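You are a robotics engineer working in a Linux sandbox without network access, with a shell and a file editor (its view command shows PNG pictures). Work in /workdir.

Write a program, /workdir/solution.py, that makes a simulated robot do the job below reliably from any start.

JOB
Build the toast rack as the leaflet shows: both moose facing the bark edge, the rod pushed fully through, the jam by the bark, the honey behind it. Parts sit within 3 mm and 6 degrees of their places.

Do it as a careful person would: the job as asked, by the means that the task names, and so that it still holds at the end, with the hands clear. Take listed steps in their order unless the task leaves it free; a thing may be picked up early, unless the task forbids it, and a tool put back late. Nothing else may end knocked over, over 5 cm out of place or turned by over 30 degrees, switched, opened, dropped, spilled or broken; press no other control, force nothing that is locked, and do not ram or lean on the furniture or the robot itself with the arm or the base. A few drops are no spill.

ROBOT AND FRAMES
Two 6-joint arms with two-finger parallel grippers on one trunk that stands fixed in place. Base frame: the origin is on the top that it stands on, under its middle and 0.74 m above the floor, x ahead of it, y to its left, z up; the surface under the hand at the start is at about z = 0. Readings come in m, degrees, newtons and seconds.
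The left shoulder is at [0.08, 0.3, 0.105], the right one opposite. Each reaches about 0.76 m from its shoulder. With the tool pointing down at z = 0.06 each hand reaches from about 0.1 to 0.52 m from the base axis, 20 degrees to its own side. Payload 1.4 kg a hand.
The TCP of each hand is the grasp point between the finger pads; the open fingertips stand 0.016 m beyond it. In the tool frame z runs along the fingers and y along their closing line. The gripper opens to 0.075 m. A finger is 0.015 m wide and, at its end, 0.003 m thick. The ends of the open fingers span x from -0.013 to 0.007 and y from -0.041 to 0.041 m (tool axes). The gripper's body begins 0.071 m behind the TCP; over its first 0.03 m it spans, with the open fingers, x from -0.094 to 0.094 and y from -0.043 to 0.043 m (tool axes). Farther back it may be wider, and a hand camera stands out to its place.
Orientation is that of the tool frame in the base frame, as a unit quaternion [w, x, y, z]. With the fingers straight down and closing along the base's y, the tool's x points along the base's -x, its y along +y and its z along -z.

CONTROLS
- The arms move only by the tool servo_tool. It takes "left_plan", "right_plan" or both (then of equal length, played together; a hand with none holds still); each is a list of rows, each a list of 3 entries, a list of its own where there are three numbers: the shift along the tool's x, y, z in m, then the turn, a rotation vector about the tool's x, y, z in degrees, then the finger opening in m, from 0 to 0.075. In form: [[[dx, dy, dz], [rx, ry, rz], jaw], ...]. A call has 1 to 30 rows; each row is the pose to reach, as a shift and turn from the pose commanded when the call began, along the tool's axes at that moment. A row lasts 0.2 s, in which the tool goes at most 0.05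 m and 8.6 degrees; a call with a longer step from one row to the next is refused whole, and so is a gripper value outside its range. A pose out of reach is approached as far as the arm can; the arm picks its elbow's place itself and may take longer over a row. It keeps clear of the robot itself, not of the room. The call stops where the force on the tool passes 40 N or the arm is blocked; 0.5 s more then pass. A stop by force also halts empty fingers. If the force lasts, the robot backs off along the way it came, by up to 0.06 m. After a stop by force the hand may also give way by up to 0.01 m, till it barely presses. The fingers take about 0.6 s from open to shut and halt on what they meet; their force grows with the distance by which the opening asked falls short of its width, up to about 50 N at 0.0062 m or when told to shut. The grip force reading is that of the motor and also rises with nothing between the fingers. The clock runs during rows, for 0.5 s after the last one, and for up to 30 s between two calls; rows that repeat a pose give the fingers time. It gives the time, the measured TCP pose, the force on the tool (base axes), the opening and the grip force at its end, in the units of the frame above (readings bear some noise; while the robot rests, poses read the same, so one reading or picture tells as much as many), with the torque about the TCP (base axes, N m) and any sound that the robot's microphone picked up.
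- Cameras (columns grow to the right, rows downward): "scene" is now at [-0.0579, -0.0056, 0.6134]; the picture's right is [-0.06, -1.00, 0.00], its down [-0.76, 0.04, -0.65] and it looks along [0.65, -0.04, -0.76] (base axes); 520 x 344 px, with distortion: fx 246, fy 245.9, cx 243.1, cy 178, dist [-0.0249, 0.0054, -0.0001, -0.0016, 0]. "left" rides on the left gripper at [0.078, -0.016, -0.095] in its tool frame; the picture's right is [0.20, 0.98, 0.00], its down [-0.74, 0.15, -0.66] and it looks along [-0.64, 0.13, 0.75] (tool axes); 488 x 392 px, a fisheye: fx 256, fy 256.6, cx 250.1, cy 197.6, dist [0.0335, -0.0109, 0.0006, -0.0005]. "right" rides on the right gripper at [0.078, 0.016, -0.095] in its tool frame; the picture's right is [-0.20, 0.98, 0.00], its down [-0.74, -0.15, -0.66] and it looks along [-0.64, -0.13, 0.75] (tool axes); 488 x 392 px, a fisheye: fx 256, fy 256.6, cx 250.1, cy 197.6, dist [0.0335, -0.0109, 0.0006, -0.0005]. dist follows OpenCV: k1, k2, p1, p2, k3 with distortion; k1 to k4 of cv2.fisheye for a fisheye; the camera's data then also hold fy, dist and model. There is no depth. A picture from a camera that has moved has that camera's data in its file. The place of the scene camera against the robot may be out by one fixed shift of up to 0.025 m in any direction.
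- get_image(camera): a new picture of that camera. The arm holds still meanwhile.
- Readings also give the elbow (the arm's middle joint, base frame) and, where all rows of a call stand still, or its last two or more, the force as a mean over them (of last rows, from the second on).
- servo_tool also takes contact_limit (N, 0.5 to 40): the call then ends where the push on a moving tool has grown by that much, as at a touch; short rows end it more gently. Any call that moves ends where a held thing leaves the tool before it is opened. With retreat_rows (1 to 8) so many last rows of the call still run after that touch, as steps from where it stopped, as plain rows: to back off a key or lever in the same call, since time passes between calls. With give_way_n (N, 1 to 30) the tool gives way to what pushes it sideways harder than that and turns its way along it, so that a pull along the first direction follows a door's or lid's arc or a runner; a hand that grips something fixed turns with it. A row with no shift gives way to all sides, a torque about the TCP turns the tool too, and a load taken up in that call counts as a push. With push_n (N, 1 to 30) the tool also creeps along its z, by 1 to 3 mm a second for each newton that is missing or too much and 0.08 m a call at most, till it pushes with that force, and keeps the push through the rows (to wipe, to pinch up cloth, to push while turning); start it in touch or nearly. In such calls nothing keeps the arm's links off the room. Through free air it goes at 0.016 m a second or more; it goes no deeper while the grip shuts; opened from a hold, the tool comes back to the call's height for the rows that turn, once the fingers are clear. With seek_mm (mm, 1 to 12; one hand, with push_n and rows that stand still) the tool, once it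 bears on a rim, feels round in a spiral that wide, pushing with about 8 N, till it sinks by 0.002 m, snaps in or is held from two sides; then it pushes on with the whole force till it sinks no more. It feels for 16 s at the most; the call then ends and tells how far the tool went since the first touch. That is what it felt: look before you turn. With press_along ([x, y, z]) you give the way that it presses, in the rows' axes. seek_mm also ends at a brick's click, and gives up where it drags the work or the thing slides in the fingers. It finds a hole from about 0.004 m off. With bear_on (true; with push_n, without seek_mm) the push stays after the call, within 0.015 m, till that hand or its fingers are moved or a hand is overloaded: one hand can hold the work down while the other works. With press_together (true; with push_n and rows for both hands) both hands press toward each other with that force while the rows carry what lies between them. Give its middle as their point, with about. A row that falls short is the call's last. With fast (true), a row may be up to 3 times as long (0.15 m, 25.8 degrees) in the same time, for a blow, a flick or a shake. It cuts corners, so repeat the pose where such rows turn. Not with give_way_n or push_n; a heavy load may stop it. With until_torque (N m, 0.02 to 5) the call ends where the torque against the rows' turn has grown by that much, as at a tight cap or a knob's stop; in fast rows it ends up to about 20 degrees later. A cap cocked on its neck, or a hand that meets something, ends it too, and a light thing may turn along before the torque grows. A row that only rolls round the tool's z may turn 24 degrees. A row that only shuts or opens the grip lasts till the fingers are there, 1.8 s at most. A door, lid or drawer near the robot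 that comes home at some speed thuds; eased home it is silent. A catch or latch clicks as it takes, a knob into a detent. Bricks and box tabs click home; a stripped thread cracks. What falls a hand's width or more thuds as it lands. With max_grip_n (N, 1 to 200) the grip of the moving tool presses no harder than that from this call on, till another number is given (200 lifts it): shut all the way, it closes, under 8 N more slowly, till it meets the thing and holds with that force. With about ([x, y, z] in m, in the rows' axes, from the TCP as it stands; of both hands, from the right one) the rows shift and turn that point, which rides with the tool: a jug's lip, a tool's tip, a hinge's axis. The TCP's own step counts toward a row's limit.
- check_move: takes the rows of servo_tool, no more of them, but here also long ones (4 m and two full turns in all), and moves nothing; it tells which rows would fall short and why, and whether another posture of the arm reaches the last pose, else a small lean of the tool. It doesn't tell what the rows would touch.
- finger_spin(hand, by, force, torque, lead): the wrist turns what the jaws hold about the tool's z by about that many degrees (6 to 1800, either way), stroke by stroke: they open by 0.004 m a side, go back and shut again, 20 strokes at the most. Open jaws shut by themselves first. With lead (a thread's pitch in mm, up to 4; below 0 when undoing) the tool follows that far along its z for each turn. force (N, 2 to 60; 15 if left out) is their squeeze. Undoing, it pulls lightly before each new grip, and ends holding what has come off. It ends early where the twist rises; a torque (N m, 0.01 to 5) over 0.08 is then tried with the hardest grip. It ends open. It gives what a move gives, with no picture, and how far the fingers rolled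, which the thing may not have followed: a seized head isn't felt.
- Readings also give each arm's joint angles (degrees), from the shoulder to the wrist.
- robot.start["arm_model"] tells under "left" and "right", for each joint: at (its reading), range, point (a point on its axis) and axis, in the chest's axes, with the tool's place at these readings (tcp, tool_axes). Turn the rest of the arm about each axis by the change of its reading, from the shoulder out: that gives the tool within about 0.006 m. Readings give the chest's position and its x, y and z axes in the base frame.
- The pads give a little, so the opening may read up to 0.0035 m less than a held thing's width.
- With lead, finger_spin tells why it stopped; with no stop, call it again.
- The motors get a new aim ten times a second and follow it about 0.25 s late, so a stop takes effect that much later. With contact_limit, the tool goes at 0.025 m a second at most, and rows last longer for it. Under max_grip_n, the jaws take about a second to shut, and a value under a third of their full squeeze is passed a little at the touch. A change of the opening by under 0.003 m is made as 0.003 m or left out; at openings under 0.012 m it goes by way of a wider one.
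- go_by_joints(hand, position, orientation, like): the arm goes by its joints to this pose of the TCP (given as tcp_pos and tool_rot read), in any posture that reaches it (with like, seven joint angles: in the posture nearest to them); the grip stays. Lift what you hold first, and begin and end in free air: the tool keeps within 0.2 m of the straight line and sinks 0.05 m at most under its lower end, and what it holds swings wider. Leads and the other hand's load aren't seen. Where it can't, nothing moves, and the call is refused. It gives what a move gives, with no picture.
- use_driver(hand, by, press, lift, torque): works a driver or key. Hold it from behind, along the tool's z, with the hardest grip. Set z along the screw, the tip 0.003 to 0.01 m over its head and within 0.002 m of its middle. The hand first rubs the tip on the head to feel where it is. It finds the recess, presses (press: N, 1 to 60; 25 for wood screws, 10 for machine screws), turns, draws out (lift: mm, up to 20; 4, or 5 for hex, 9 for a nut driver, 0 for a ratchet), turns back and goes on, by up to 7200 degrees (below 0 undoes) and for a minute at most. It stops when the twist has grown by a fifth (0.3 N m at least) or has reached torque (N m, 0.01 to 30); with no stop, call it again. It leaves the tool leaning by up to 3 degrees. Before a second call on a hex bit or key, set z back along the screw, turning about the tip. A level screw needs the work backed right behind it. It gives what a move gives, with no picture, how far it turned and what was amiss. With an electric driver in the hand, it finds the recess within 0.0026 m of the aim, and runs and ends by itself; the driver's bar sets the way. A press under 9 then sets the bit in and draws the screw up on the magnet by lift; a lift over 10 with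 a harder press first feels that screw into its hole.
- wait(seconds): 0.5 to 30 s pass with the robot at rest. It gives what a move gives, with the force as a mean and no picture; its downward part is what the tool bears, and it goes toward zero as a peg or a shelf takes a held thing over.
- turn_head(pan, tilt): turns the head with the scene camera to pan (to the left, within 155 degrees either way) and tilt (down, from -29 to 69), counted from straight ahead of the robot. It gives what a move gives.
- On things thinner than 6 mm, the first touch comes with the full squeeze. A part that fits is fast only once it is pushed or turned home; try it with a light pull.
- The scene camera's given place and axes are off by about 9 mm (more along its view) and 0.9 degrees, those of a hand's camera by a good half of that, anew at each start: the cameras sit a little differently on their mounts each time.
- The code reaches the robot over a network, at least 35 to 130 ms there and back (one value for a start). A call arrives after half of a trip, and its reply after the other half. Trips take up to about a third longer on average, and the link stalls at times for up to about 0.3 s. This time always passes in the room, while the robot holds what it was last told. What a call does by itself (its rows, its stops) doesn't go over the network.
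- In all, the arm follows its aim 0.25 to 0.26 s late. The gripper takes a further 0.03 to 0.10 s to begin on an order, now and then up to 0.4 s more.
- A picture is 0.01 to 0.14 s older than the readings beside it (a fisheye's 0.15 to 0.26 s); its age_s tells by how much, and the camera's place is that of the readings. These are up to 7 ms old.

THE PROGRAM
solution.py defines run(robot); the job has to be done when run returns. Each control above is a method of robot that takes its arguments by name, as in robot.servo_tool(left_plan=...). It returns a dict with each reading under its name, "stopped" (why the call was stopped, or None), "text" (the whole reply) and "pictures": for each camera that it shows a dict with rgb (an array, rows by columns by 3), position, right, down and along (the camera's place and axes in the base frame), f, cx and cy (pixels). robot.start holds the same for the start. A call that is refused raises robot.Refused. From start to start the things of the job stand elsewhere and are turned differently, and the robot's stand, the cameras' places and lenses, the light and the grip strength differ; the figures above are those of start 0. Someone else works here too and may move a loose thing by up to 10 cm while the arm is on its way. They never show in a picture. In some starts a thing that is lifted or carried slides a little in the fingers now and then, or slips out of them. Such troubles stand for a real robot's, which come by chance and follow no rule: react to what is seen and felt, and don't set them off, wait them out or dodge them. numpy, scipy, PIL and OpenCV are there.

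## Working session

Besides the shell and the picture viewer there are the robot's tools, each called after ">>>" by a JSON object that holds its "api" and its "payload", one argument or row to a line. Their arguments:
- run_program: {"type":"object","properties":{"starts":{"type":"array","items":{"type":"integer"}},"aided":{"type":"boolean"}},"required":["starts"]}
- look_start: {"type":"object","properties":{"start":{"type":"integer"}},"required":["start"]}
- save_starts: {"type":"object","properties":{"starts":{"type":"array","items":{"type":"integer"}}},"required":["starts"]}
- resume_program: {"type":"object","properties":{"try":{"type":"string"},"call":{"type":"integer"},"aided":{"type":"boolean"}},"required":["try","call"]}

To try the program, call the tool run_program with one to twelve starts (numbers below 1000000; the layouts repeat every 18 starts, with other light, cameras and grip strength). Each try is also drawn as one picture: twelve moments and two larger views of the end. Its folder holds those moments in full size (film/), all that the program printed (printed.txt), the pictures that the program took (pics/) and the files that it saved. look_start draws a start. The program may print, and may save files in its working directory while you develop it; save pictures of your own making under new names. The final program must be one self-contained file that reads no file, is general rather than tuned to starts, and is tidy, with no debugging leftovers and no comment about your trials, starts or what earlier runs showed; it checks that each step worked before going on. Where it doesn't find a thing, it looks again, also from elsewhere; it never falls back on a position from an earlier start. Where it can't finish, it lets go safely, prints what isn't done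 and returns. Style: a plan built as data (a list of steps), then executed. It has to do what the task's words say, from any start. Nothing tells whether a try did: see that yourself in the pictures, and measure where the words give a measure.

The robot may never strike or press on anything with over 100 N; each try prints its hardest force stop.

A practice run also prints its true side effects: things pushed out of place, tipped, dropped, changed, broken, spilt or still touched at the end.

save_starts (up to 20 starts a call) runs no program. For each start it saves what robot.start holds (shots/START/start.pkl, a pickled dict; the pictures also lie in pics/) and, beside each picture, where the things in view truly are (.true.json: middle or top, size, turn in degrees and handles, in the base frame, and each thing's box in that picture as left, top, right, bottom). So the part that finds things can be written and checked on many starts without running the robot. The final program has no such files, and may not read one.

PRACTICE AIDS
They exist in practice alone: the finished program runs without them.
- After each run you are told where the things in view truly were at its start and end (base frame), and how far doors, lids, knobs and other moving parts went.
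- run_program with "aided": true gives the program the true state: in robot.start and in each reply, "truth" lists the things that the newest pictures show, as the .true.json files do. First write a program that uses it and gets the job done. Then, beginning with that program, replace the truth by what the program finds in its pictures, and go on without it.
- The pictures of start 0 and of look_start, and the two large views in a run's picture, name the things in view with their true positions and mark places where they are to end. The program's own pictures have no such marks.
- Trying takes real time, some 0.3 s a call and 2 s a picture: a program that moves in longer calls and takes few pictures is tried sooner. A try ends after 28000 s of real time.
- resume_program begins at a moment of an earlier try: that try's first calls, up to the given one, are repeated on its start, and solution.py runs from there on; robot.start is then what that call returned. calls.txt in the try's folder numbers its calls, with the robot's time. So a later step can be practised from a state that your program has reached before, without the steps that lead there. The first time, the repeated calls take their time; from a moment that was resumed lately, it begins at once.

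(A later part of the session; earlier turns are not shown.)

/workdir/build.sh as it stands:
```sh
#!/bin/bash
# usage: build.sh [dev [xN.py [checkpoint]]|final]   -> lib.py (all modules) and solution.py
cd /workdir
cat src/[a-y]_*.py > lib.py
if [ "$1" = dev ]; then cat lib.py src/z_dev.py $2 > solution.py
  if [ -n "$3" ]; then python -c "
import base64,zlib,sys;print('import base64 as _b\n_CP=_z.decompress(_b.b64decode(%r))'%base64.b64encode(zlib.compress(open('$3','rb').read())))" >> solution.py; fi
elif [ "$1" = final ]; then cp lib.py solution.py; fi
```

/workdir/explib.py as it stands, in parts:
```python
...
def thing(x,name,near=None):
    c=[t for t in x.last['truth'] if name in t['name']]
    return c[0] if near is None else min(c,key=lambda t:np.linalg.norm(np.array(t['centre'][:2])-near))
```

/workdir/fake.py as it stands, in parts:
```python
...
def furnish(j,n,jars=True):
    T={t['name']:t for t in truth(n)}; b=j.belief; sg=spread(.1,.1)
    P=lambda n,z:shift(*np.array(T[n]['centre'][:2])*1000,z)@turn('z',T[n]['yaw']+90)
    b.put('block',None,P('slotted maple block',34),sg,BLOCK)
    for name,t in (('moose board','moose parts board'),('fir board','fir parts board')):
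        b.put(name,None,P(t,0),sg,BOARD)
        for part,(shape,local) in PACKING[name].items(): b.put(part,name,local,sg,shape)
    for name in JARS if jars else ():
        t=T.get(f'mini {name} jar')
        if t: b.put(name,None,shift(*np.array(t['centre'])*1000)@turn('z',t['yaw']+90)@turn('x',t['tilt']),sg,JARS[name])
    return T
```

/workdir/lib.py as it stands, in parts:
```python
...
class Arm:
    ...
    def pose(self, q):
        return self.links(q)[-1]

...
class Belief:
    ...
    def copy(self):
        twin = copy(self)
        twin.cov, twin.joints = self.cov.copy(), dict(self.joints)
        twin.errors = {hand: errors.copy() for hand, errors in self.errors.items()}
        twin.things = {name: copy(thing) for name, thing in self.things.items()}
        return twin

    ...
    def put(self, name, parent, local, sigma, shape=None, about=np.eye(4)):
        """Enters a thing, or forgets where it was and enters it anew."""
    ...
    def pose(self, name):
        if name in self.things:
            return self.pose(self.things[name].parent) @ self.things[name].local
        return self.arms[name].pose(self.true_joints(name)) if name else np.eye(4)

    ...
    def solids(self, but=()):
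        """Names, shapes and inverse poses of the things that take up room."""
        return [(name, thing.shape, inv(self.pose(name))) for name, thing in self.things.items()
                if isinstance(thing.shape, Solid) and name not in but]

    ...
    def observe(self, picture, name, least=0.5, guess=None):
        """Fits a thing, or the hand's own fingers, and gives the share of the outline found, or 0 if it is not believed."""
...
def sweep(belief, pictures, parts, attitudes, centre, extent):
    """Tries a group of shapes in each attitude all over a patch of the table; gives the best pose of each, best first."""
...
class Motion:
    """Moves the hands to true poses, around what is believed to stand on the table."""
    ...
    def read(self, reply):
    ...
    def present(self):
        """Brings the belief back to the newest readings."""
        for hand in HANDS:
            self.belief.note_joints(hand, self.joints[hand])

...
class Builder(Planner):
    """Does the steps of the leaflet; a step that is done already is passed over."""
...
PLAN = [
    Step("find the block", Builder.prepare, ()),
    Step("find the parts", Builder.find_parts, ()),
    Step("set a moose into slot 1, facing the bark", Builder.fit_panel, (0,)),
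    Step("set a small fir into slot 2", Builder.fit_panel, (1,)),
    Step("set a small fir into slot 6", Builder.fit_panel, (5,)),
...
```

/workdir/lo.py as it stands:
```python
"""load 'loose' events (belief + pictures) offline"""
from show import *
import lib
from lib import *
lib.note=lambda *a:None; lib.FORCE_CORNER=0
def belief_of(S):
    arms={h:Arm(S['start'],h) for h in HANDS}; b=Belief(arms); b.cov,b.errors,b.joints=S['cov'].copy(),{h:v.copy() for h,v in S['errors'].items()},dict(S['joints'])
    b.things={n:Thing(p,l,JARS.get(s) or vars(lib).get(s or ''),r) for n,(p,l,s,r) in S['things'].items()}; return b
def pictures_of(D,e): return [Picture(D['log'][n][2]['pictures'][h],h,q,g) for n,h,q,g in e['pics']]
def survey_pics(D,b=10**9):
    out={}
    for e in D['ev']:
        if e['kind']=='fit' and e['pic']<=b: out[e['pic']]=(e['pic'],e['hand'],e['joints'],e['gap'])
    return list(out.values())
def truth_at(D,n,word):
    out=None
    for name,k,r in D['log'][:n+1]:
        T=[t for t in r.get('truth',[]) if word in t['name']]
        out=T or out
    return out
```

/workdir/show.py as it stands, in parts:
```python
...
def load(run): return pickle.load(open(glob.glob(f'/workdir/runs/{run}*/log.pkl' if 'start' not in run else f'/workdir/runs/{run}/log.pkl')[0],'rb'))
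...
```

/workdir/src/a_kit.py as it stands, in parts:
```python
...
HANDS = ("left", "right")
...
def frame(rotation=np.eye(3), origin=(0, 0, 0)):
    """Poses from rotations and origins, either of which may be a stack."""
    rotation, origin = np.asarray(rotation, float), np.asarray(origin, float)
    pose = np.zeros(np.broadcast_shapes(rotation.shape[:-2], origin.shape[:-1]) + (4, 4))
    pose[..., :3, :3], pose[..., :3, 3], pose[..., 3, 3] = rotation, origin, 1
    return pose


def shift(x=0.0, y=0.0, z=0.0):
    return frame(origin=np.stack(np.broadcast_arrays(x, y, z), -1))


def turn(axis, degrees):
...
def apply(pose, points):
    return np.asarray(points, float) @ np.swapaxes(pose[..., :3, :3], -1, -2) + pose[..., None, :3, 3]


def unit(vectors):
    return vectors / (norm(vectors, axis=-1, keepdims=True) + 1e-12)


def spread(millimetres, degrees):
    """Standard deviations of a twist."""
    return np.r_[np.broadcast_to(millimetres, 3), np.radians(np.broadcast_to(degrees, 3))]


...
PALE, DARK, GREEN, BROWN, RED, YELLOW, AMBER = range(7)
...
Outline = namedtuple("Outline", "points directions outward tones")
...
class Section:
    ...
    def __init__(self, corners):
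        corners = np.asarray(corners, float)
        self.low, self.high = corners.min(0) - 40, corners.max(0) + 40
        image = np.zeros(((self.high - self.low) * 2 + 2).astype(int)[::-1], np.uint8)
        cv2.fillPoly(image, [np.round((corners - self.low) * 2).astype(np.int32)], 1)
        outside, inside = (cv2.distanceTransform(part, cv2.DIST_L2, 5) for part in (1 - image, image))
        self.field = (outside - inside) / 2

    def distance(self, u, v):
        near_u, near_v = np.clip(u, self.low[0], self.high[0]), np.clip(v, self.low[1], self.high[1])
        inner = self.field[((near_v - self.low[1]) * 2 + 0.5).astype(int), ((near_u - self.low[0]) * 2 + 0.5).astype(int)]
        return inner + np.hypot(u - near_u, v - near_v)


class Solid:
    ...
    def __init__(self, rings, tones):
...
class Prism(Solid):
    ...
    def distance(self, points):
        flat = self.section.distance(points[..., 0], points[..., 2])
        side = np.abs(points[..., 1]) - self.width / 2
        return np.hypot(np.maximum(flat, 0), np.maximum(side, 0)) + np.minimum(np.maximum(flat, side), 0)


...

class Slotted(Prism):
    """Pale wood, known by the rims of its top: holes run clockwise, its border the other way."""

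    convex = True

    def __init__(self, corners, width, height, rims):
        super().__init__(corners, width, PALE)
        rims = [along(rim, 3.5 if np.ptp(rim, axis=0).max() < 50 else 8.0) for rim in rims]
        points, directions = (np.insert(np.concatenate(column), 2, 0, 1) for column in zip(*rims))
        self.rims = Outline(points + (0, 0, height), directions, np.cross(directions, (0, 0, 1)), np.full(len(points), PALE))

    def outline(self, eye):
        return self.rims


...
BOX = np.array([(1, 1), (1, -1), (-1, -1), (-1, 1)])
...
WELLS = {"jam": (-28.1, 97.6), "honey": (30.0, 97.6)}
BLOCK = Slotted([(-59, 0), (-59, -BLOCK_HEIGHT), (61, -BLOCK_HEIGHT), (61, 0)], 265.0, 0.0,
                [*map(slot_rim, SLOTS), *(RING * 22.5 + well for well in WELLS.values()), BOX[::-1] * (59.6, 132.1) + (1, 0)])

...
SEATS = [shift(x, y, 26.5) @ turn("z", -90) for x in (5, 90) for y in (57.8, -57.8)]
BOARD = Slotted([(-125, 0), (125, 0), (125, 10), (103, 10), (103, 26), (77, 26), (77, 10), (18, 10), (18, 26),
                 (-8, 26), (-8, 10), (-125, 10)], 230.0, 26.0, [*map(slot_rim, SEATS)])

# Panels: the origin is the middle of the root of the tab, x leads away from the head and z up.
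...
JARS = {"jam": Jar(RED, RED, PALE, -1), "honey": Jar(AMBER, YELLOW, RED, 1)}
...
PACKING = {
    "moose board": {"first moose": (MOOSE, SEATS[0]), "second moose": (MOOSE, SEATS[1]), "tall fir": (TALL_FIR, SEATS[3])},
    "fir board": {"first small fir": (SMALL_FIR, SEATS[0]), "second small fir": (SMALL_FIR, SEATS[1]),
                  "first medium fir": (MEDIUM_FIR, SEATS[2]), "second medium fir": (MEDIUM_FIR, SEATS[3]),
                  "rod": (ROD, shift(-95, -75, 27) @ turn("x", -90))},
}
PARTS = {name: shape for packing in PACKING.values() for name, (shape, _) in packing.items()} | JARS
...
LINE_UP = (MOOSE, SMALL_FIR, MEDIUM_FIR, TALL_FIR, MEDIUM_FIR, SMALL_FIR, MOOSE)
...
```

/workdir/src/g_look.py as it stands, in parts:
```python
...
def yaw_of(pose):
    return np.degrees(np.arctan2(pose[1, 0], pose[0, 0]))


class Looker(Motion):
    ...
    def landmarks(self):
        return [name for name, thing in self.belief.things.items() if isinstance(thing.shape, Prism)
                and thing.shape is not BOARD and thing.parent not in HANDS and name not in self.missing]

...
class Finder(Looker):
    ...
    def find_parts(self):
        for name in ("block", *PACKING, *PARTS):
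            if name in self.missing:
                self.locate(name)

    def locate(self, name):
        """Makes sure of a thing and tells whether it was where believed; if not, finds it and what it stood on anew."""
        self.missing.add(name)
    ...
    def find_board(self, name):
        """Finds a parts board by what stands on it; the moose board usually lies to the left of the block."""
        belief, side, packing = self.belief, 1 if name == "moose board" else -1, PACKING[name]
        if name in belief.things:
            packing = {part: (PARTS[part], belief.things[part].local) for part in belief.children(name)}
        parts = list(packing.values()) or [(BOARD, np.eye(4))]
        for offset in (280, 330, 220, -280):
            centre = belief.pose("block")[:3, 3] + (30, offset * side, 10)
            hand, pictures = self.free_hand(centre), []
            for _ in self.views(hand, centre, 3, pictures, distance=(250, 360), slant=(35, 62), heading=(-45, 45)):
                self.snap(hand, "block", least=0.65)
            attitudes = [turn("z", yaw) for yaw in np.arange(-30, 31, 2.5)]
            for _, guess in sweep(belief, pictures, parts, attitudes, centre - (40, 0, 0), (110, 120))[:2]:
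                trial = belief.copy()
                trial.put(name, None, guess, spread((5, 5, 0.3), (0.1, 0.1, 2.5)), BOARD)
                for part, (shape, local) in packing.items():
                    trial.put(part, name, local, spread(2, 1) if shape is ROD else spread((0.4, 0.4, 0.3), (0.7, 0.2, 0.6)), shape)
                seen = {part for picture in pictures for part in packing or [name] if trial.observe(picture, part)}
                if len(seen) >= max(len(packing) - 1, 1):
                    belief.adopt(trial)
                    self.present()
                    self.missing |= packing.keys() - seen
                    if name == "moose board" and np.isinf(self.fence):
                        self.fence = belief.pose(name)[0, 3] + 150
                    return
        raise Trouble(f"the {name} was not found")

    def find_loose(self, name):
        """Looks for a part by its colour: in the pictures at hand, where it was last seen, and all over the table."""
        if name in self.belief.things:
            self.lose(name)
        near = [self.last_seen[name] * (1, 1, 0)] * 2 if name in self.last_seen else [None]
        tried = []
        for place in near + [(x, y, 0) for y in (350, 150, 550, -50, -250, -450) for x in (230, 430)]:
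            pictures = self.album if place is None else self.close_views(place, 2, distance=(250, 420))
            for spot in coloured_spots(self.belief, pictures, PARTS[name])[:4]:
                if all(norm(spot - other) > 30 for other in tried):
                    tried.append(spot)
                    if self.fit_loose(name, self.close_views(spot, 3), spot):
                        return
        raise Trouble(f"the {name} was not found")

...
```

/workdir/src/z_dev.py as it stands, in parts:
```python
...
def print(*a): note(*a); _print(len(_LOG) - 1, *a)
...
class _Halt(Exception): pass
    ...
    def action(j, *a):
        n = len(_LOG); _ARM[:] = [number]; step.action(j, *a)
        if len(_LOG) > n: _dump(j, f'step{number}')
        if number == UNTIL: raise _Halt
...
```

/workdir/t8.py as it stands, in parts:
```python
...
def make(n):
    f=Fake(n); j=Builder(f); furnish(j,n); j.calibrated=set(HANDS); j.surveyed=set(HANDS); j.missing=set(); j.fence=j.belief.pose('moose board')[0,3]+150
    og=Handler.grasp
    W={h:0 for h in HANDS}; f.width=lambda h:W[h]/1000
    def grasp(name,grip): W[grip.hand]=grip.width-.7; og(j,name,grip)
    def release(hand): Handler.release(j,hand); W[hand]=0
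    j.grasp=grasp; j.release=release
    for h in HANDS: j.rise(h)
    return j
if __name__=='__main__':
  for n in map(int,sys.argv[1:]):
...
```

View /workdir/v/a.png

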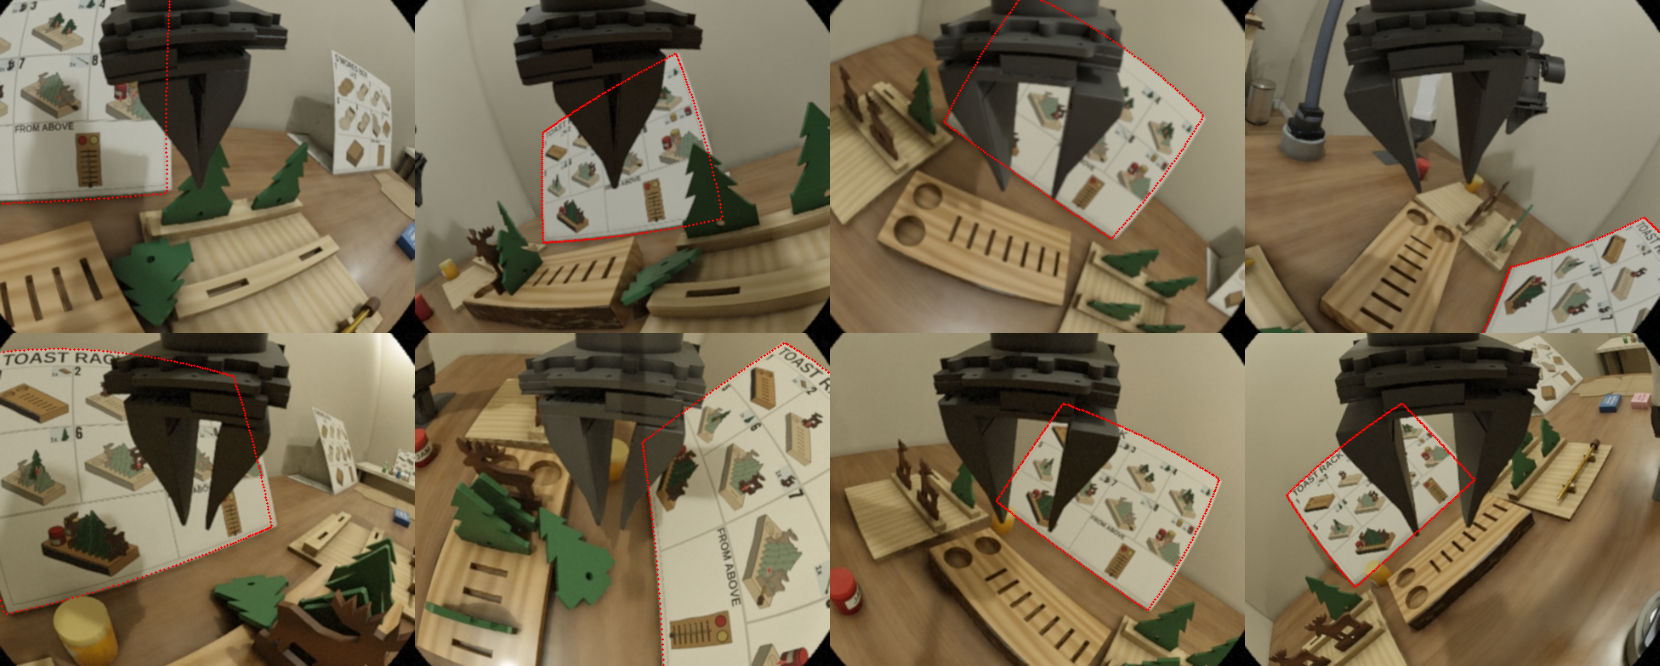

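```bash
cd /workdir && python - <<'EOF'
def sub(path, old, new):
    s=open(path).read(); assert s.count(old)==1,(path,old,s.count(old)); open(path,'w').write(s.replace(old,new))
A='src/a_kit.py'
sub(A,'''    """Pale wood, known by the rims of its top: holes run clockwise, its border the other way."""''','''    """A pale thing, known by the rims in the plane of its top: holes run clockwise, its border the other way."""''')
sub(A,'def __init__(self, corners, width, height, rims):','def __init__(self, corners, width, top, rims):')
sub(A,'''        self.rims = Outline(points + (0, 0, height), directions, np.cross(directions, (0, 0, 1)), np.full(len(points), PALE))
''','''        directions = directions @ top[:3, :3].T
        self.rims = Outline(apply(top, points), directions, np.cross(directions, top[:3, 2]), np.full(len(points), PALE))
''')
sub(A,'265.0, 0.0,\n','265.0, shift(),\n')
sub(A,'230.0, 26.0, [*map(slot_rim, SEATS)])\n','''230.0, shift(z=26), [*map(slot_rim, SEATS)])

# Leaflet: the origin is the middle of its lower edge, and it leans back along x.
LEAFLET = Slotted([(0, 0), (193, 0), (159, 265)], 420.0, turn("y", -59), [BOX[::-1] * (154.5, 210) + (154.5, 0)])
''')
sub(A,'class Slotted(Prism)','class Rimmed(Prism)')
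s=open(A).read().replace('Slotted(','Rimmed('); open(A,'w').write(s)
G='src/g_look.py'
sub(G,'''        return [name for name, thing in self.belief.things.items() if isinstance(thing.shape, Prism)
                and thing.shape is not BOARD and thing.parent not in HANDS and name not in self.missing]''','''        return [name for name, thing in self.belief.things.items()
                if thing.shape in (BLOCK, *LINE_UP) and thing.parent not in HANDS and name not in self.missing]''')
sub(G,'''                    if name == "moose board" and np.isinf(self.fence):
                        self.fence = belief.pose(name)[0, 3] + 150
''','')
sub(G,'''        for name in ("block", *PACKING, *PARTS):
            if name in self.missing:
                self.locate(name)
''','''        for name in ("block", *PACKING, *PARTS):
            if name in PARTS and np.isinf(self.fence):
                self.find_leaflet()
            if name in self.missing:
                self.locate(name)
''')
sub(G,'''    def find_loose(self, name):''','''    def find_leaflet(self):
        """Finds the leaflet in the pictures at hand; if it is not in them, the hands stay short of the boards' far edge."""
        belief, pictures = self.belief, list(self.album)[-12::2]
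        self.fence = belief.pose("moose board")[0, 3] + 150
        attitudes = [turn("z", yaw) for yaw in np.arange(-10, 11, 2.5)]
        for _, guess in sweep(belief, pictures, [(LEAFLET, np.eye(4))], attitudes, belief.pose("block")[:3, 3] + (190, -25, 0), 90)[:2]:
            trial = belief.copy()
            trial.put("leaflet", None, guess, spread((6, 6, 0.5), (0.1, 0.3, 2.5)), LEAFLET)
            if sum(trial.observe(picture, "leaflet", 0.4) > 0 for picture in pictures) > 1:
                belief.put("leaflet", None, trial.pose("leaflet"), spread(2, 0.5), LEAFLET)
                self.fence = belief.pose("leaflet")[0, 3] + 60
                break
        self.present()

    def find_loose(self, name):''')
F='src/fake.py' if 0 else 'fake.py'
sub(F,'''    for name in JARS if jars else ():''','''    t=T.get('leaflet'); b.put('leaflet',None,P('leaflet',0)@shift(-96.5) if t else shift(508,b.pose('block')[1,3]-35),sg,LEAFLET)
    for name in JARS if jars else ():''')
sub('t8.py',"j.fence=j.belief.pose('moose board')[0,3]+150","j.fence=j.belief.pose('leaflet')[0,3]+60")
EOF
./build.sh; python - <<'EOF'
from lo import *
import time
for r in (28,29,30,31):
    D=load(f'016_start{r}'); e=[e for e in D['ev'] if e['kind']=='loose'][0]; b=belief_of(e['state']); t=truth_at(D,999,'leaflet')
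    j=Builder.__new__(Builder); j.belief=b; j.joints=b.joints; j.album=pictures_of(D,dict(pics=survey_pics(D,e['pics'][0][0]-1)))
    t0=time.time(); j.find_leaflet(); print(r,time.time()-t0,j.fence,t and (t[0]['centre'],t[0]['yaw']+90),'leaflet' in b.things and (apply(b.pose('leaflet'),[(96.5,0,0)]),yaw_of(b.pose('leaflet'))))
EOF
cat > settle.py <<'EOF'
"""drop things along their real carry paths in a crude rigid-body world -> falls.pkl"""
from t8 import *
from scipy.ndimage import map_coordinates
def world(b,name,lo,hi,h=2.5):
    g=np.stack(np.meshgrid(*[np.arange(a,c,h) for a,c in zip(lo,hi)],indexing='ij'),-1).astype('f4'); d=g[...,2].copy()
    for _,s,B in b.solids(but=[name]):
        c=apply(inv(B),s.corners); a=np.maximum(((c.min(0)-12-lo)/h).astype(int),0); z=np.maximum(((c.max(0)+12-lo)/h).astype(int)+1,0); w=tuple(slice(i,k) for i,k in zip(a,z))
        if d[w].size: d[w]=np.minimum(d[w],s.distance(apply(B,g[w])))
    return np.stack([d,*np.gradient(d,h)],-1),np.array(lo),h
def settle(shape,poses,vel,W,rng):
    G,lo,h=W; pts=shape.cloud; vol=rng.uniform(shape.corners.min(0),shape.corners.max(0),(20000,3)); vol=vol[shape.distance(vol)<0]; c=vol.mean(0); vol-=c; pts=pts-c
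    I=np.eye(3)*(vol**2).sum(1).mean()-vol.T@vol/len(vol); Ii=inv(I); R=poses[:,:3,:3].copy(); x=apply(poses,[c])[:,0]; v=vel.copy(); w=rng.normal(0,.7,x.shape); dt=7e-4
    for step in range(2200):
        r=pts@np.swapaxes(R,1,2); q=np.clip((x[:,None]+r-lo)/h,0,np.array(G.shape[:3])-1.01); i=np.round(q).astype(int); g=G[i[...,0],i[...,1],i[...,2]]
        n=unit(g[...,1:]); pen=np.maximum(-(g[...,0]+((q-i)*h*g[...,1:]).sum(-1)),0); on=pen>0; cnt=np.maximum(on.sum(1),2)[:,None]
        u=v[:,None]+np.cross(w[:,None],r); un=(u*n).sum(-1); fn=np.maximum(pen*9e4-un*220,0)*on/cnt; ut=u-un[...,None]*n; s=norm(ut,axis=-1)
        f=fn[...,None]*n-unit(ut)*np.minimum(.55*fn,s*330/cnt)[...,None]
        v+=dt*(f.sum(1)-(0,0,9810)); Iw=R@I@np.swapaxes(R,1,2); w+=dt*np.linalg.solve(Iw,(np.cross(r,f).sum(1)-np.cross(w,(Iw@w[...,None])[...,0]))[...,None])[...,0]; w*=1-dt*(1 if step<1200 else 8)
        x+=dt*v; R=Rotation.from_rotvec(w*dt).as_matrix()@R
    return frame(R,x)@shift(*-c),norm(v,axis=1)
if __name__=='__main__':
    out=[]; rng=np.random.default_rng(int(sys.argv[1]))
    for n in map(int,sys.argv[2:]):
        j=make(n); b=j.belief; carries=[]
        def follow(hand,joints,**o):
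            name=j.held[hand]
            if name and sys._getframe(1).f_code.co_name=='travel': carries.append((name,j.arms[hand].pose(joints)@b.things[name].local,{k:(t.parent,t.local) for k,t in b.things.items() if t.shape},number))
            return Motion.follow(j,hand,joints,**o)
        j.follow=follow
        for number,step in enumerate(PLAN[:13]):
            if step.arguments and step.arguments[0] in JARS and step.arguments[0] not in j.belief.things: continue
            step.action(j,*step.arguments)
        for name,path,things,number in carries:
            bb=b.copy()
            for k,(p,l) in things.items(): bb.things[k].parent,bb.things[k].local=p,l
            k=rng.integers(1,len(path),4); P=path[k]; v=(path[k,:3,3]-path[k-1,:3,3])*5
            W=world(bb,name,np.r_[P[:,:2,3].min(0)-230,-12],np.r_[P[:,:2,3].max(0)+230,200]); Q,s=settle(PARTS[name],P,v,W,rng)
            out+=[dict(n=n,name=name,pose=q,things=things,step=number) for q,si in zip(Q,s) if si<25]
        print(n,len(out),flush=True)
    pickle.dump(out,open(f'falls{sys.argv[1]}.pkl','wb'))
EOF
(python settle.py 0 0 2 4 6 10 13 > /tmp/a.txt 2>&1 & python settle.py 1 1 3 5 11 14 17 > /tmp/b.txt 2>&1; wait; cat /tmp/a.txt /tmp/b.txt)
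```

```text
28 1.2867870330810547 568.2031283825552 ([0.599, 0.009, 0.133], 2.0) (array([[604.7,   0.3,  -0.4]]), np.float64(1.6910224692748772))
29 1.36494779586792 579.730478837646 ([0.609, 0.074, 0.133], -3.0) (array([[616.1,  79.1,  -0.5]]), np.float64(-3.016264917398696))
30 1.38311767578125 580.7312673928582 ([0.615, 0.052, 0.133], -2.0) (array([[617.1,  42.6,  -0.2]]), np.float64(-2.4413359563718795))
31 1.2426939010620117 558.4961062912853 ([0.6, 0.004, 0.133], -5.0) (array([[594.3,  -9.6,   0.3]]), np.float64(-6.7300180654313))
0 40
2 84
4 126
6 166
10 206
13 250
1 41
3 80
5 123
11 162
14 200
17 239
```

```bash
cd /workdir && ls && wc -l src/* && cat build.sh && cat src/a_kit.py src/b_arm.py
```

```text
blk0.pkl
blockfit.py
build.sh
cal0.py
calfit0.py
calfit1.py
calfit2.py
calg.py
calls.py
cols.py
cpl.py
e1.py
e2.py
e3.py
explib.py
fake.py
falls0.pkl
falls1.pkl
feas.py
fing.pkl
fing.py
gam.py
jartest.py
kin.py
lag.py
lag2.py
lib.py
lo.py
moved.py
pics
rect.py
rect2.py
refit.py
runs
settle.py
shapefit.py
sheet.py
shots
show.py
solution.py
src
src_old
start0
t1.py
t2.py
t3.py
t4.py
t5.py
t6.py
t7.py
t8.py
t9.py
tones.py
up.py
v
vis.py
x0.py
x1.py
x2.py
x3.py
   307 src/a_kit.py
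   111 src/b_arm.py
   154 src/c_see.py
   166 src/d_belief.py
   137 src/e_find.py
   237 src/f_move.py
   273 src/g_look.py
   209 src/h_hold.py
   172 src/i_grips.py
   174 src/j_build.py
    43 src/k_run.py
    87 src/z_dev.py
  2070 total
#!/bin/bash
# usage: build.sh [dev [xN.py [checkpoint]]|final]   -> lib.py (all modules) and solution.py
cd /workdir
cat src/[a-y]_*.py > lib.py
if [ "$1" = dev ]; then cat lib.py src/z_dev.py $2 > solution.py
  if [ -n "$3" ]; then python -c "
import base64,zlib,sys;print('import base64 as _b\n_CP=_z.decompress(_b.b64decode(%r))'%base64.b64encode(zlib.compress(open('$3','rb').read())))" >> solution.py; fi
elif [ "$1" = final ]; then cp lib.py solution.py; fi
"""Builds the toast rack: panels into the block, the rod through them, the jars into the wells.

Lengths are millimetres, poses are 4 x 4 matrices, and twists are (shift, rotation vector).
The hand cameras fit outlines of the known parts; one Kalman filter turns those fits into the
places of the parts and the errors of the arms.
"""
from collections import deque, namedtuple
from contextlib import suppress
from copy import copy
from itertools import islice, product

import cv2
import numpy as np
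from numpy.linalg import inv, norm
from scipy.sparse.csgraph import dijkstra
from scipy.spatial.transform import Rotation

HANDS = ("left", "right")


class Trouble(Exception):
    """A step did not work."""


class NoWay(Trouble):
    """A hand cannot get to where it should."""


# ---------------------------------------------------------------- geometry

def frame(rotation=np.eye(3), origin=(0, 0, 0)):
    """Poses from rotations and origins, either of which may be a stack."""
    rotation, origin = np.asarray(rotation, float), np.asarray(origin, float)
    pose = np.zeros(np.broadcast_shapes(rotation.shape[:-2], origin.shape[:-1]) + (4, 4))
    pose[..., :3, :3], pose[..., :3, 3], pose[..., 3, 3] = rotation, origin, 1
    return pose


def shift(x=0.0, y=0.0, z=0.0):
    return frame(origin=np.stack(np.broadcast_arrays(x, y, z), -1))


def turn(axis, degrees):
    angle = np.radians(degrees)
    i, j = {"x": (1, 2), "y": (2, 0), "z": (0, 1)}[axis]
    pose = frame(origin=np.zeros(np.shape(angle) + (3,)))
    pose[..., i, i] = pose[..., j, j] = np.cos(angle)
    pose[..., j, i], pose[..., i, j] = np.sin(angle), -np.sin(angle)
    return pose


def from_twist(twist):
    twist = np.asarray(twist, float)
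    return frame(Rotation.from_rotvec(twist[..., 3:]).as_matrix(), twist[..., :3])


def to_twist(pose):
    return np.concatenate([pose[..., :3, 3], Rotation.from_matrix(pose[..., :3, :3]).as_rotvec()], -1)


def adjoint(pose):
    """Takes a twist in the axes of the pose to the axes that the pose is given in."""
    rotation = pose[:3, :3]
    return np.block([[rotation, np.cross(pose[:3, 3], rotation.T).T], [np.zeros((3, 3)), rotation]])


def apply(pose, points):
    return np.asarray(points, float) @ np.swapaxes(pose[..., :3, :3], -1, -2) + pose[..., None, :3, 3]


def unit(vectors):
    return vectors / (norm(vectors, axis=-1, keepdims=True) + 1e-12)


def spread(millimetres, degrees):
    """Standard deviations of a twist."""
    return np.r_[np.broadcast_to(millimetres, 3), np.radians(np.broadcast_to(degrees, 3))]


def along(corners, spacing, closed=True):
    """Points and directions at the middles of equal pieces of the sides of a polygon."""
    corners = np.asarray(corners, float)
    points, directions = [], []
    for a, b in zip(corners, np.roll(corners, -1, 0) if closed else corners[1:]):
        count = max(1, round(norm(b - a) / spacing))
        points += [a + (b - a) * (k + 0.5) / count for k in range(count)]
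        directions += [unit(b - a)] * count
    return np.array(points), np.array(directions)


DOWN = turn("y", 180)


# ---------------------------------------------------------------- shapes

PALE, DARK, GREEN, BROWN, RED, YELLOW, AMBER = range(7)

# Each tone as a mix of the logarithms of red, green and blue; it is about 1 higher on a thing than around it.
TONES = np.float32([(0.8, 0.9, 0.3), (-0.571, -0.643, -0.214), (-2.5, 2.5, 0), (2.5, -4.167, 0), (2, -2, 0), (-6, 10, -4),
                    (0, 2.5, -2.5)])

Outline = namedtuple("Outline", "points directions outward tones")


def subset(outline, keep):
    return Outline(*(column[keep] for column in outline))


class Section:
    """Signed distance to a plane polygon."""

    def __init__(self, corners):
        corners = np.asarray(corners, float)
        self.low, self.high = corners.min(0) - 40, corners.max(0) + 40
        image = np.zeros(((self.high - self.low) * 2 + 2).astype(int)[::-1], np.uint8)
        cv2.fillPoly(image, [np.round((corners - self.low) * 2).astype(np.int32)], 1)
        outside, inside = (cv2.distanceTransform(part, cv2.DIST_L2, 5) for part in (1 - image, image))
        self.field = (outside - inside) / 2

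    def distance(self, u, v):
        near_u, near_v = np.clip(u, self.low[0], self.high[0]), np.clip(v, self.low[1], self.high[1])
        inner = self.field[((near_v - self.low[1]) * 2 + 0.5).astype(int), ((near_u - self.low[0]) * 2 + 0.5).astype(int)]
        return inner + np.hypot(u - near_u, v - near_v)


class Solid:
    """A polyhedron made of rings of corners, joined by quadrilaterals and capped at both ends."""

    convex = False

    def __init__(self, rings, tones):
        self.corners = rings.reshape(-1, 3)
        self.middle = (self.corners.min(0) + self.corners.max(0)) / 2
        self.radius = norm(self.corners - self.middle, axis=1).max()
        self.tones, self.colour = set(tones), tones[-1]
        index = np.arange(len(self.corners)).reshape(rings.shape[:2])
        onward = np.roll(index, -1, 1)
        bands = np.stack([index[:-1], onward[:-1], onward[1:], index[1:]], -1).reshape(-1, 4)
        self.faces = [index[0, ::-1], index[-1], *bands]
        self.centres = np.array([self.corners[face].mean(0) for face in self.faces])
        normals = np.array([np.cross(self.corners[f], self.corners[np.roll(f, -1)]).sum(0) for f in self.faces])
        self.normals = unit(normals) * np.sign((normals * self.centres).sum())
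        sides = {}
        for number, face in enumerate(self.faces):
            for a, b in zip(face, np.roll(face, -1)):
                sides.setdefault((min(a, b), max(a, b)), []).append(number)
        columns = []
        for (a, b), pair in sides.items():
            points, directions = along(self.corners[[a, b]], 2.0, closed=False)
            count = len(points)
            columns.append((points, directions, np.tile(pair, (count, 1)), np.full(count, tones[a // rings.shape[1]])))
        self.points, self.directions, self.sides, self.point_tones = map(np.concatenate, zip(*columns))
        self.cloud = self.points[np.unique(np.round(self.points / 7), axis=0, return_index=True)[1]]

    def front(self, eye):
        """Which faces are turned to the eye; a cap that is seen at a graze only mirrors the room, and does not count."""
        return (self.normals * unit(eye - self.centres)).sum(1) > 0.17 * (np.arange(len(self.faces)) < 2)

    def outline(self, eye):
        """The edges that part faces turned to the eye from the others."""
        rim = np.not_equal(*self.front(eye)[self.sides].T)
        outward = unit(np.cross(self.directions[rim], self.points[rim] - eye))
        outward *= np.sign((outward * self.normals[self.sides[rim]].sum(1)).sum(1))[:, None]
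        return Outline(self.points[rim], self.directions[rim], outward, self.point_tones[rim])


class Prism(Solid):
    """A polygon in x and z, drawn out along y."""

    def __init__(self, corners, width, tone):
        self.polygon, self.width, self.section = np.array(corners, float), width, Section(corners)
        ring = np.concatenate([np.linspace(a, b, int(norm(b - a) // 25) + 1, endpoint=False)
                               for a, b in zip(self.polygon, np.roll(self.polygon, -1, 0))])
        super().__init__(np.array([np.insert(ring, 1, y, 1) for y in (-width / 2, width / 2)]), [tone] * 2)

    def distance(self, points):
        flat = self.section.distance(points[..., 0], points[..., 2])
        side = np.abs(points[..., 1]) - self.width / 2
        return np.hypot(np.maximum(flat, 0), np.maximum(side, 0)) + np.minimum(np.maximum(flat, side), 0)


class Lathe(Solid):
    """A profile of (radius, z, tone), turned about z."""

    def __init__(self, profile):
        radii, heights, tones = np.array(profile).T
        self.section = Section(np.c_[np.r_[radii, -radii[::-1]], np.r_[heights, heights[::-1]]])
        angles = np.arange(32) * np.pi / 16
        rings = [np.c_[r * np.cos(angles), r * np.sin(angles), np.full(32, z)] for r, z in zip(radii, heights)]
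        super().__init__(np.array(rings), tones.astype(int))

    def distance(self, points):
        return self.section.distance(np.hypot(points[..., 0], points[..., 1]), points[..., 2])


class Jar(Lathe):
    """A jar, known by its outline and by the seam under its lid, where a tone falls off upward or downward."""

    convex = True

    def __init__(self, body, lid, seam, sense):
        super().__init__([(19.3, -24.5, body), (21.3, -22.3, body), (21.3, 15.5, lid), (21.3, 24.5, lid)])
        self.colour = body
        ring = np.c_[np.cos(np.arange(48) * np.pi / 24), np.sin(np.arange(48) * np.pi / 24), np.zeros(48)]
        self.seam = Outline(ring * 21.2 + (0, 0, 15.3), np.cross(ring, (0, 0, 1)), np.tile((0, 0, sense), (48, 1)), np.full(48, seam))

    def outline(self, eye):
        facing = (unit(eye - self.seam.points) * self.seam.points * (1, 1, 0)).sum(1) > 5
        return Outline(*map(np.concatenate, zip(super().outline(eye), subset(self.seam, facing))))


class Rimmed(Prism):
    """A pale thing, known by the rims in the plane of its top: holes run clockwise, its border the other way."""

    convex = True

    def __init__(self, corners, width, top, rims):
        super().__init__(corners, width, PALE)
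        rims = [along(rim, 3.5 if np.ptp(rim, axis=0).max() < 50 else 8.0) for rim in rims]
        points, directions = (np.insert(np.concatenate(column), 2, 0, 1) for column in zip(*rims))
        directions = directions @ top[:3, :3].T
        self.rims = Outline(apply(top, points), directions, np.cross(directions, top[:3, 2]), np.full(len(points), PALE))

    def outline(self, eye):
        return self.rims


# ---------------------------------------------------------------- the kit

BOX = np.array([(1, 1), (1, -1), (-1, -1), (-1, 1)])
RING = np.c_[np.cos(np.arange(36) * np.pi / 18), -np.sin(np.arange(36) * np.pi / 18)]


def slot_rim(slot):
    return apply(slot, np.insert(BOX * (20.75, 3.8), 2, 0, 1))[:, :2]


# Block: the origin is the middle of its top, x leads away from the bark and y towards the wells.
BLOCK_HEIGHT, WELL_DEPTH = 34.0, 14.0
SLOTS = [shift(1.0, 42.5 - 26.0 * k) for k in range(7)]
WELLS = {"jam": (-28.1, 97.6), "honey": (30.0, 97.6)}
BLOCK = Rimmed([(-59, 0), (-59, -BLOCK_HEIGHT), (61, -BLOCK_HEIGHT), (61, 0)], 265.0, shift(),
                [*map(slot_rim, SLOTS), *(RING * 22.5 + well for well in WELLS.values()), BOX[::-1] * (59.6, 132.1) + (1, 0)])

# Parts boards: the origin is the middle of the underside, and two rails with two seats each run along y.
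SEATS = [shift(x, y, 26.5) @ turn("z", -90) for x in (5, 90) for y in (57.8, -57.8)]
BOARD = Rimmed([(-125, 0), (125, 0), (125, 10), (103, 10), (103, 26), (77, 26), (77, 10), (18, 10), (18, 26),
                 (-8, 26), (-8, 10), (-125, 10)], 230.0, shift(z=26), [*map(slot_rim, SEATS)])

# Leaflet: the origin is the middle of its lower edge, and it leans back along x.
LEAFLET = Rimmed([(0, 0), (193, 0), (159, 265)], 420.0, turn("y", -59), [BOX[::-1] * (154.5, 210) + (154.5, 0)])

# Panels: the origin is the middle of the root of the tab, x leads away from the head and z up.
TAB_WIDTH, TAB_DEPTH, THICKNESS, HOLE_HEIGHT = 40.0, 14.0, 6.0, 12.0


def panel(figure, tone):
    half = TAB_WIDTH / 2
    foot = [(-40, 22), (-40, 0), (-half, 0), (-half, -TAB_DEPTH), (half, -TAB_DEPTH), (half, 0), (40, 0), (40, 22)]
    return Prism(foot + figure, THICKNESS, tone)


def fir(top):
    tiers = [(36.7, 0.0), (15.3, 0.36), (28.1, 0.338), (9.5, 0.67), (19.2, 0.649), (0.9, 1.0)]
    side = [(x, 22 + part * (top - 22)) for x, part in tiers]
    return panel(side + [(-x, z) for x, z in side[::-1]], GREEN)


MOOSE = panel([(32.5, 22), (31.7, 42.9), (37.4, 55), (29.4, 59.3), (7.6, 58), (-6.1, 62.2), (-14.3, 68.9), (-11.5, 74.5),
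               (-0.7, 73.2), (10.1, 78.4), (11.5, 85.2), (4.8, 80.3), (2.1, 87.9), (-2, 80.4), (-6, 89.3), (-10.1, 81),
               (-15.5, 89.3), (-16.7, 78.5), (-23.6, 78.4), (-25, 89.3), (-29, 82.5), (-35.7, 90.4), (-34.4, 78.7),
               (-27.6, 73.2), (-37, 63.6), (-34.4, 58.4), (-26.6, 59.5), (-22.2, 42.1), (-22.1, 22)], BROWN)
SMALL_FIR, MEDIUM_FIR, TALL_FIR = fir(78.0), fir(98.0), fir(118.0)

# Rod: the origin is the inner face of the knob, and z leads to the point.
ROD_LENGTH, KNOB_LENGTH = 172.0, 22.0
ROD = Lathe([(7.5, -KNOB_LENGTH, BROWN), (9, 1.5 - KNOB_LENGTH, BROWN), (9, 0, BROWN),
             *((3.8, z, AMBER) for z in (0, 40, 80, 120, ROD_LENGTH - 9)), (1.1, ROD_LENGTH, AMBER)])

# Jars: the origin is the middle, and z leads to the lid.
JAR_HEIGHT = 49.0
JARS = {"jam": Jar(RED, RED, PALE, -1), "honey": Jar(AMBER, YELLOW, RED, 1)}

# What each board brings, and where on it.
PACKING = {
    "moose board": {"first moose": (MOOSE, SEATS[0]), "second moose": (MOOSE, SEATS[1]), "tall fir": (TALL_FIR, SEATS[3])},
    "fir board": {"first small fir": (SMALL_FIR, SEATS[0]), "second small fir": (SMALL_FIR, SEATS[1]),
                  "first medium fir": (MEDIUM_FIR, SEATS[2]), "second medium fir": (MEDIUM_FIR, SEATS[3]),
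                  "rod": (ROD, shift(-95, -75, 27) @ turn("x", -90))},
}
PARTS = {name: shape for packing in PACKING.values() for name, (shape, _) in packing.items()} | JARS

# Where a thing is to stand: what carries it, and its pose there.
Place = namedtuple("Place", "parent local")

LINE_UP = (MOOSE, SMALL_FIR, MEDIUM_FIR, TALL_FIR, MEDIUM_FIR, SMALL_FIR, MOOSE)
ROD_HOME = Place("block", SLOTS[-1] @ shift(0, -THICKNESS / 2, HOLE_HEIGHT) @ turn("x", -90))


def rod_at(depth):
    """The place of the rod with its point so far past the face of the last moose."""
    return Place("block", ROD_HOME.local @ shift(z=depth - ROD_LENGTH))


def well_of(name):
    return Place("block", shift(*WELLS[name], JAR_HEIGHT / 2 - WELL_DEPTH))


# ---------------------------------------------------------------- arms and hands

# One finger, with y counted outward from its pad: elbow, knee, tip outside, tip inside, heel, far edge.
FINGER = np.array([(6.9, 24.5, -52.9), (6.9, 7.4, -12.0), (6.8, 2.6, 15.4), (5.7, 0.3, 16.1), (-7.9, -0.4, 11.5),
                   (-53.6, 2.6, -38.9)])
FINGER_ROOT = np.array([(7, 5.5, -66), (7, 25.5, -66), (-70, 5.5, -71), (-66, 25.5, -71)])
OPEN = 75.0


class Fingers:
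    """The outline of a hand's fingers as its own camera sees them."""

    convex = True

    def __init__(self, gap):
        self.gap = gap

    def outline(self, eye):
        parts = []
        for side in (1, -1):
            corners = (FINGER + (0, self.gap / 2, 0)) * (1, side, 1)
            for k, outward in enumerate([(0, side, 0), (0, side, 0), (0, 0, 1), (0, -side, 0), (0, -side, 0)]):
                if k < 3 or self.gap / 2 - eye[1] * side > 6:
                    points, directions = along(corners[k:k + 2], 3.0, closed=False)
                    keep = slice(1, -1) if len(points) > 2 else slice(None)
                    parts += [(p, d, outward, DARK) for p, d in zip(points[keep], directions[keep])]
        return Outline(*map(np.array, zip(*parts)))


def hand_parts(gap):
    """The corners of the convex pieces of a hand: fingers and body, and last its wrist and camera."""
    tip = np.r_[FINGER[1:5], [(-30, 1, -12), (-26, 7.4, -12)]]
    wedge = np.r_[FINGER[[0, 1, 5]], tip[-2:], [(7, 1, -12), (-50, 24.5, -53)], FINGER_ROOT]
    fingers = [(piece + (0, gap / 2, 0)) * (1, side, 1) for piece in (tip, wedge) for side in (1, -1)]
    body = np.array([(x, y, z) for x in (10, -94) for y in (-48, 48) for z in (-66, -101)])
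    wrist = np.array([(x, y, z) for x in (-10, -80) for y in (-40, 40) for z in (-100, -260)])
    camera = np.array([(x, y, z) for x in (70, 122) for y in (-42, 42) for z in (-92, -140)])
    return fingers + [body, wrist, camera]


class Arm:
    """Kinematics of one arm; joint angles are degrees and may be stacks."""

    def __init__(self, start, hand):
        model = start["arm_model"][hand]
        moving = [k for k, axis in enumerate(model["axis"]) if any(axis)]
        at = np.array(model["at"])[moving]
        self.low, self.high = np.array(model["range"])[moving].T
        points = (np.array(model["point"] + [model["tcp"]])[moving + [-1]] + start["chest position"]) * 1000
        axes = np.array(model["axis"])[moving]
        self.base = points[0] * (1, 1, 0)
        plane = apply(turn("z", -at[0] * axes[0, 2]), points - self.base)
        self.shoulder = plane[1] * (1, 0, 1)
        upper, fore = np.diff(plane[1:4], axis=0)
        self.upper, self.fore = norm(upper), norm(fore)
        self.crook = np.degrees(np.arctan2(fore[0], fore[2])) - at[1] - at[2]
        wrist = points[4] + axes[4] * ((points[5] - points[4]) @ axes[4])
        self.drop = norm(wrist - points[3])
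        self.tool = np.array(model["tool_axes"]) @ (points[6] - wrist) * (1, 0, 1)

    def links(self, q):
        """The frames at the six joints, and the tool."""
        q = np.moveaxis(np.asarray(q, float), -1, 0)
        steps = [shift(*self.base) @ turn("z", -q[0]), shift(*self.shoulder) @ turn("y", q[1]),
                 shift(z=self.upper) @ turn("y", q[2] + self.crook),
                 shift(z=self.fore) @ turn("y", q[3] - self.crook - 180),
                 shift(z=-self.drop) @ turn("x", q[4] - 90), turn("z", q[5]), DOWN @ shift(*self.tool)]
        frames = steps[:1]
        for step in steps[1:]:
            frames.append(frames[-1] @ step)
        return frames

    def pose(self, q):
        return self.links(q)[-1]

    def jacobian(self, q):
        """Twist of the tool, in base axes, for each degree of each joint."""
        axes = [(0, 0, -1), (0, 1, 0), (0, 1, 0), (0, 1, 0), (1, 0, 0), (0, 0, 1)]
        return np.radians([adjoint(link)[:, 3:] @ axis for link, axis in zip(self.links(q), axes)]).T

    def joints(self, pose):
        """Joint angles for a tool pose; not a number where it is beyond reach."""
        wrist = pose[..., :3, 3] - pose[..., :3, :3] @ self.tool - self.base
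        swing = np.degrees(np.arctan2(wrist[..., 1], wrist[..., 0]))
        r = turn("z", -swing) @ pose @ DOWN
        pitch = np.arctan2(r[..., 0, 2], r[..., 2, 2])
        lean = np.degrees(np.arcsin(np.clip(-r[..., 1, 2], -1, 1)))
        roll = np.degrees(np.arctan2(r[..., 1, 0], r[..., 1, 1]))
        out = np.hypot(wrist[..., 0], wrist[..., 1]) + self.drop * np.sin(pitch) - self.shoulder[0]
        up = wrist[..., 2] + self.drop * np.cos(pitch) - self.shoulder[2]
        with np.errstate(invalid="ignore"):
            bend = np.arccos((out ** 2 + up ** 2 - self.upper ** 2 - self.fore ** 2) / (2 * self.upper * self.fore))
        lift = np.degrees(np.arctan2(out, up) - np.arctan2(self.fore * np.sin(bend), self.upper + self.fore * np.cos(bend)))
        elbow = np.degrees(bend) - self.crook
        return np.stack([-swing, lift, elbow, np.degrees(pitch) + 180 - lift - elbow, lean + 90, roll], -1)

    def leeway(self, q):
        """Degrees that are left to the nearest joint stop or to the stretched arm."""
        room = np.minimum(q - self.low, self.high - q).min(-1)
        return np.nan_to_num(np.minimum(room, q[..., 2] + self.crook - 15), nan=-99)

    def error_terms(self, q):
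        """Shapes that the difference between true and read joint angles takes: zero, gearing and sag."""
        links = self.links(q)
        weight = apply(links[5], [(0, 0, -40)])[..., 0, :]
        sag = [np.cross(weight - link[..., :3, 3], (0, 0, -1))[..., None, :] @ link[..., :3, axis, None]
               for link, axis in zip(links, (2, 1, 1, 1, 0, 2))]
        sag = np.stack(sag, -1)[..., 0, 0, :] / (1, 300, 250, 100, 100, 1)
        return np.stack([np.ones_like(sag), (q - np.array([0, 15, 100, 55, 90, 0])) / 60, sag - (0, 1, 1, 0, 0, 0)], -2)
```

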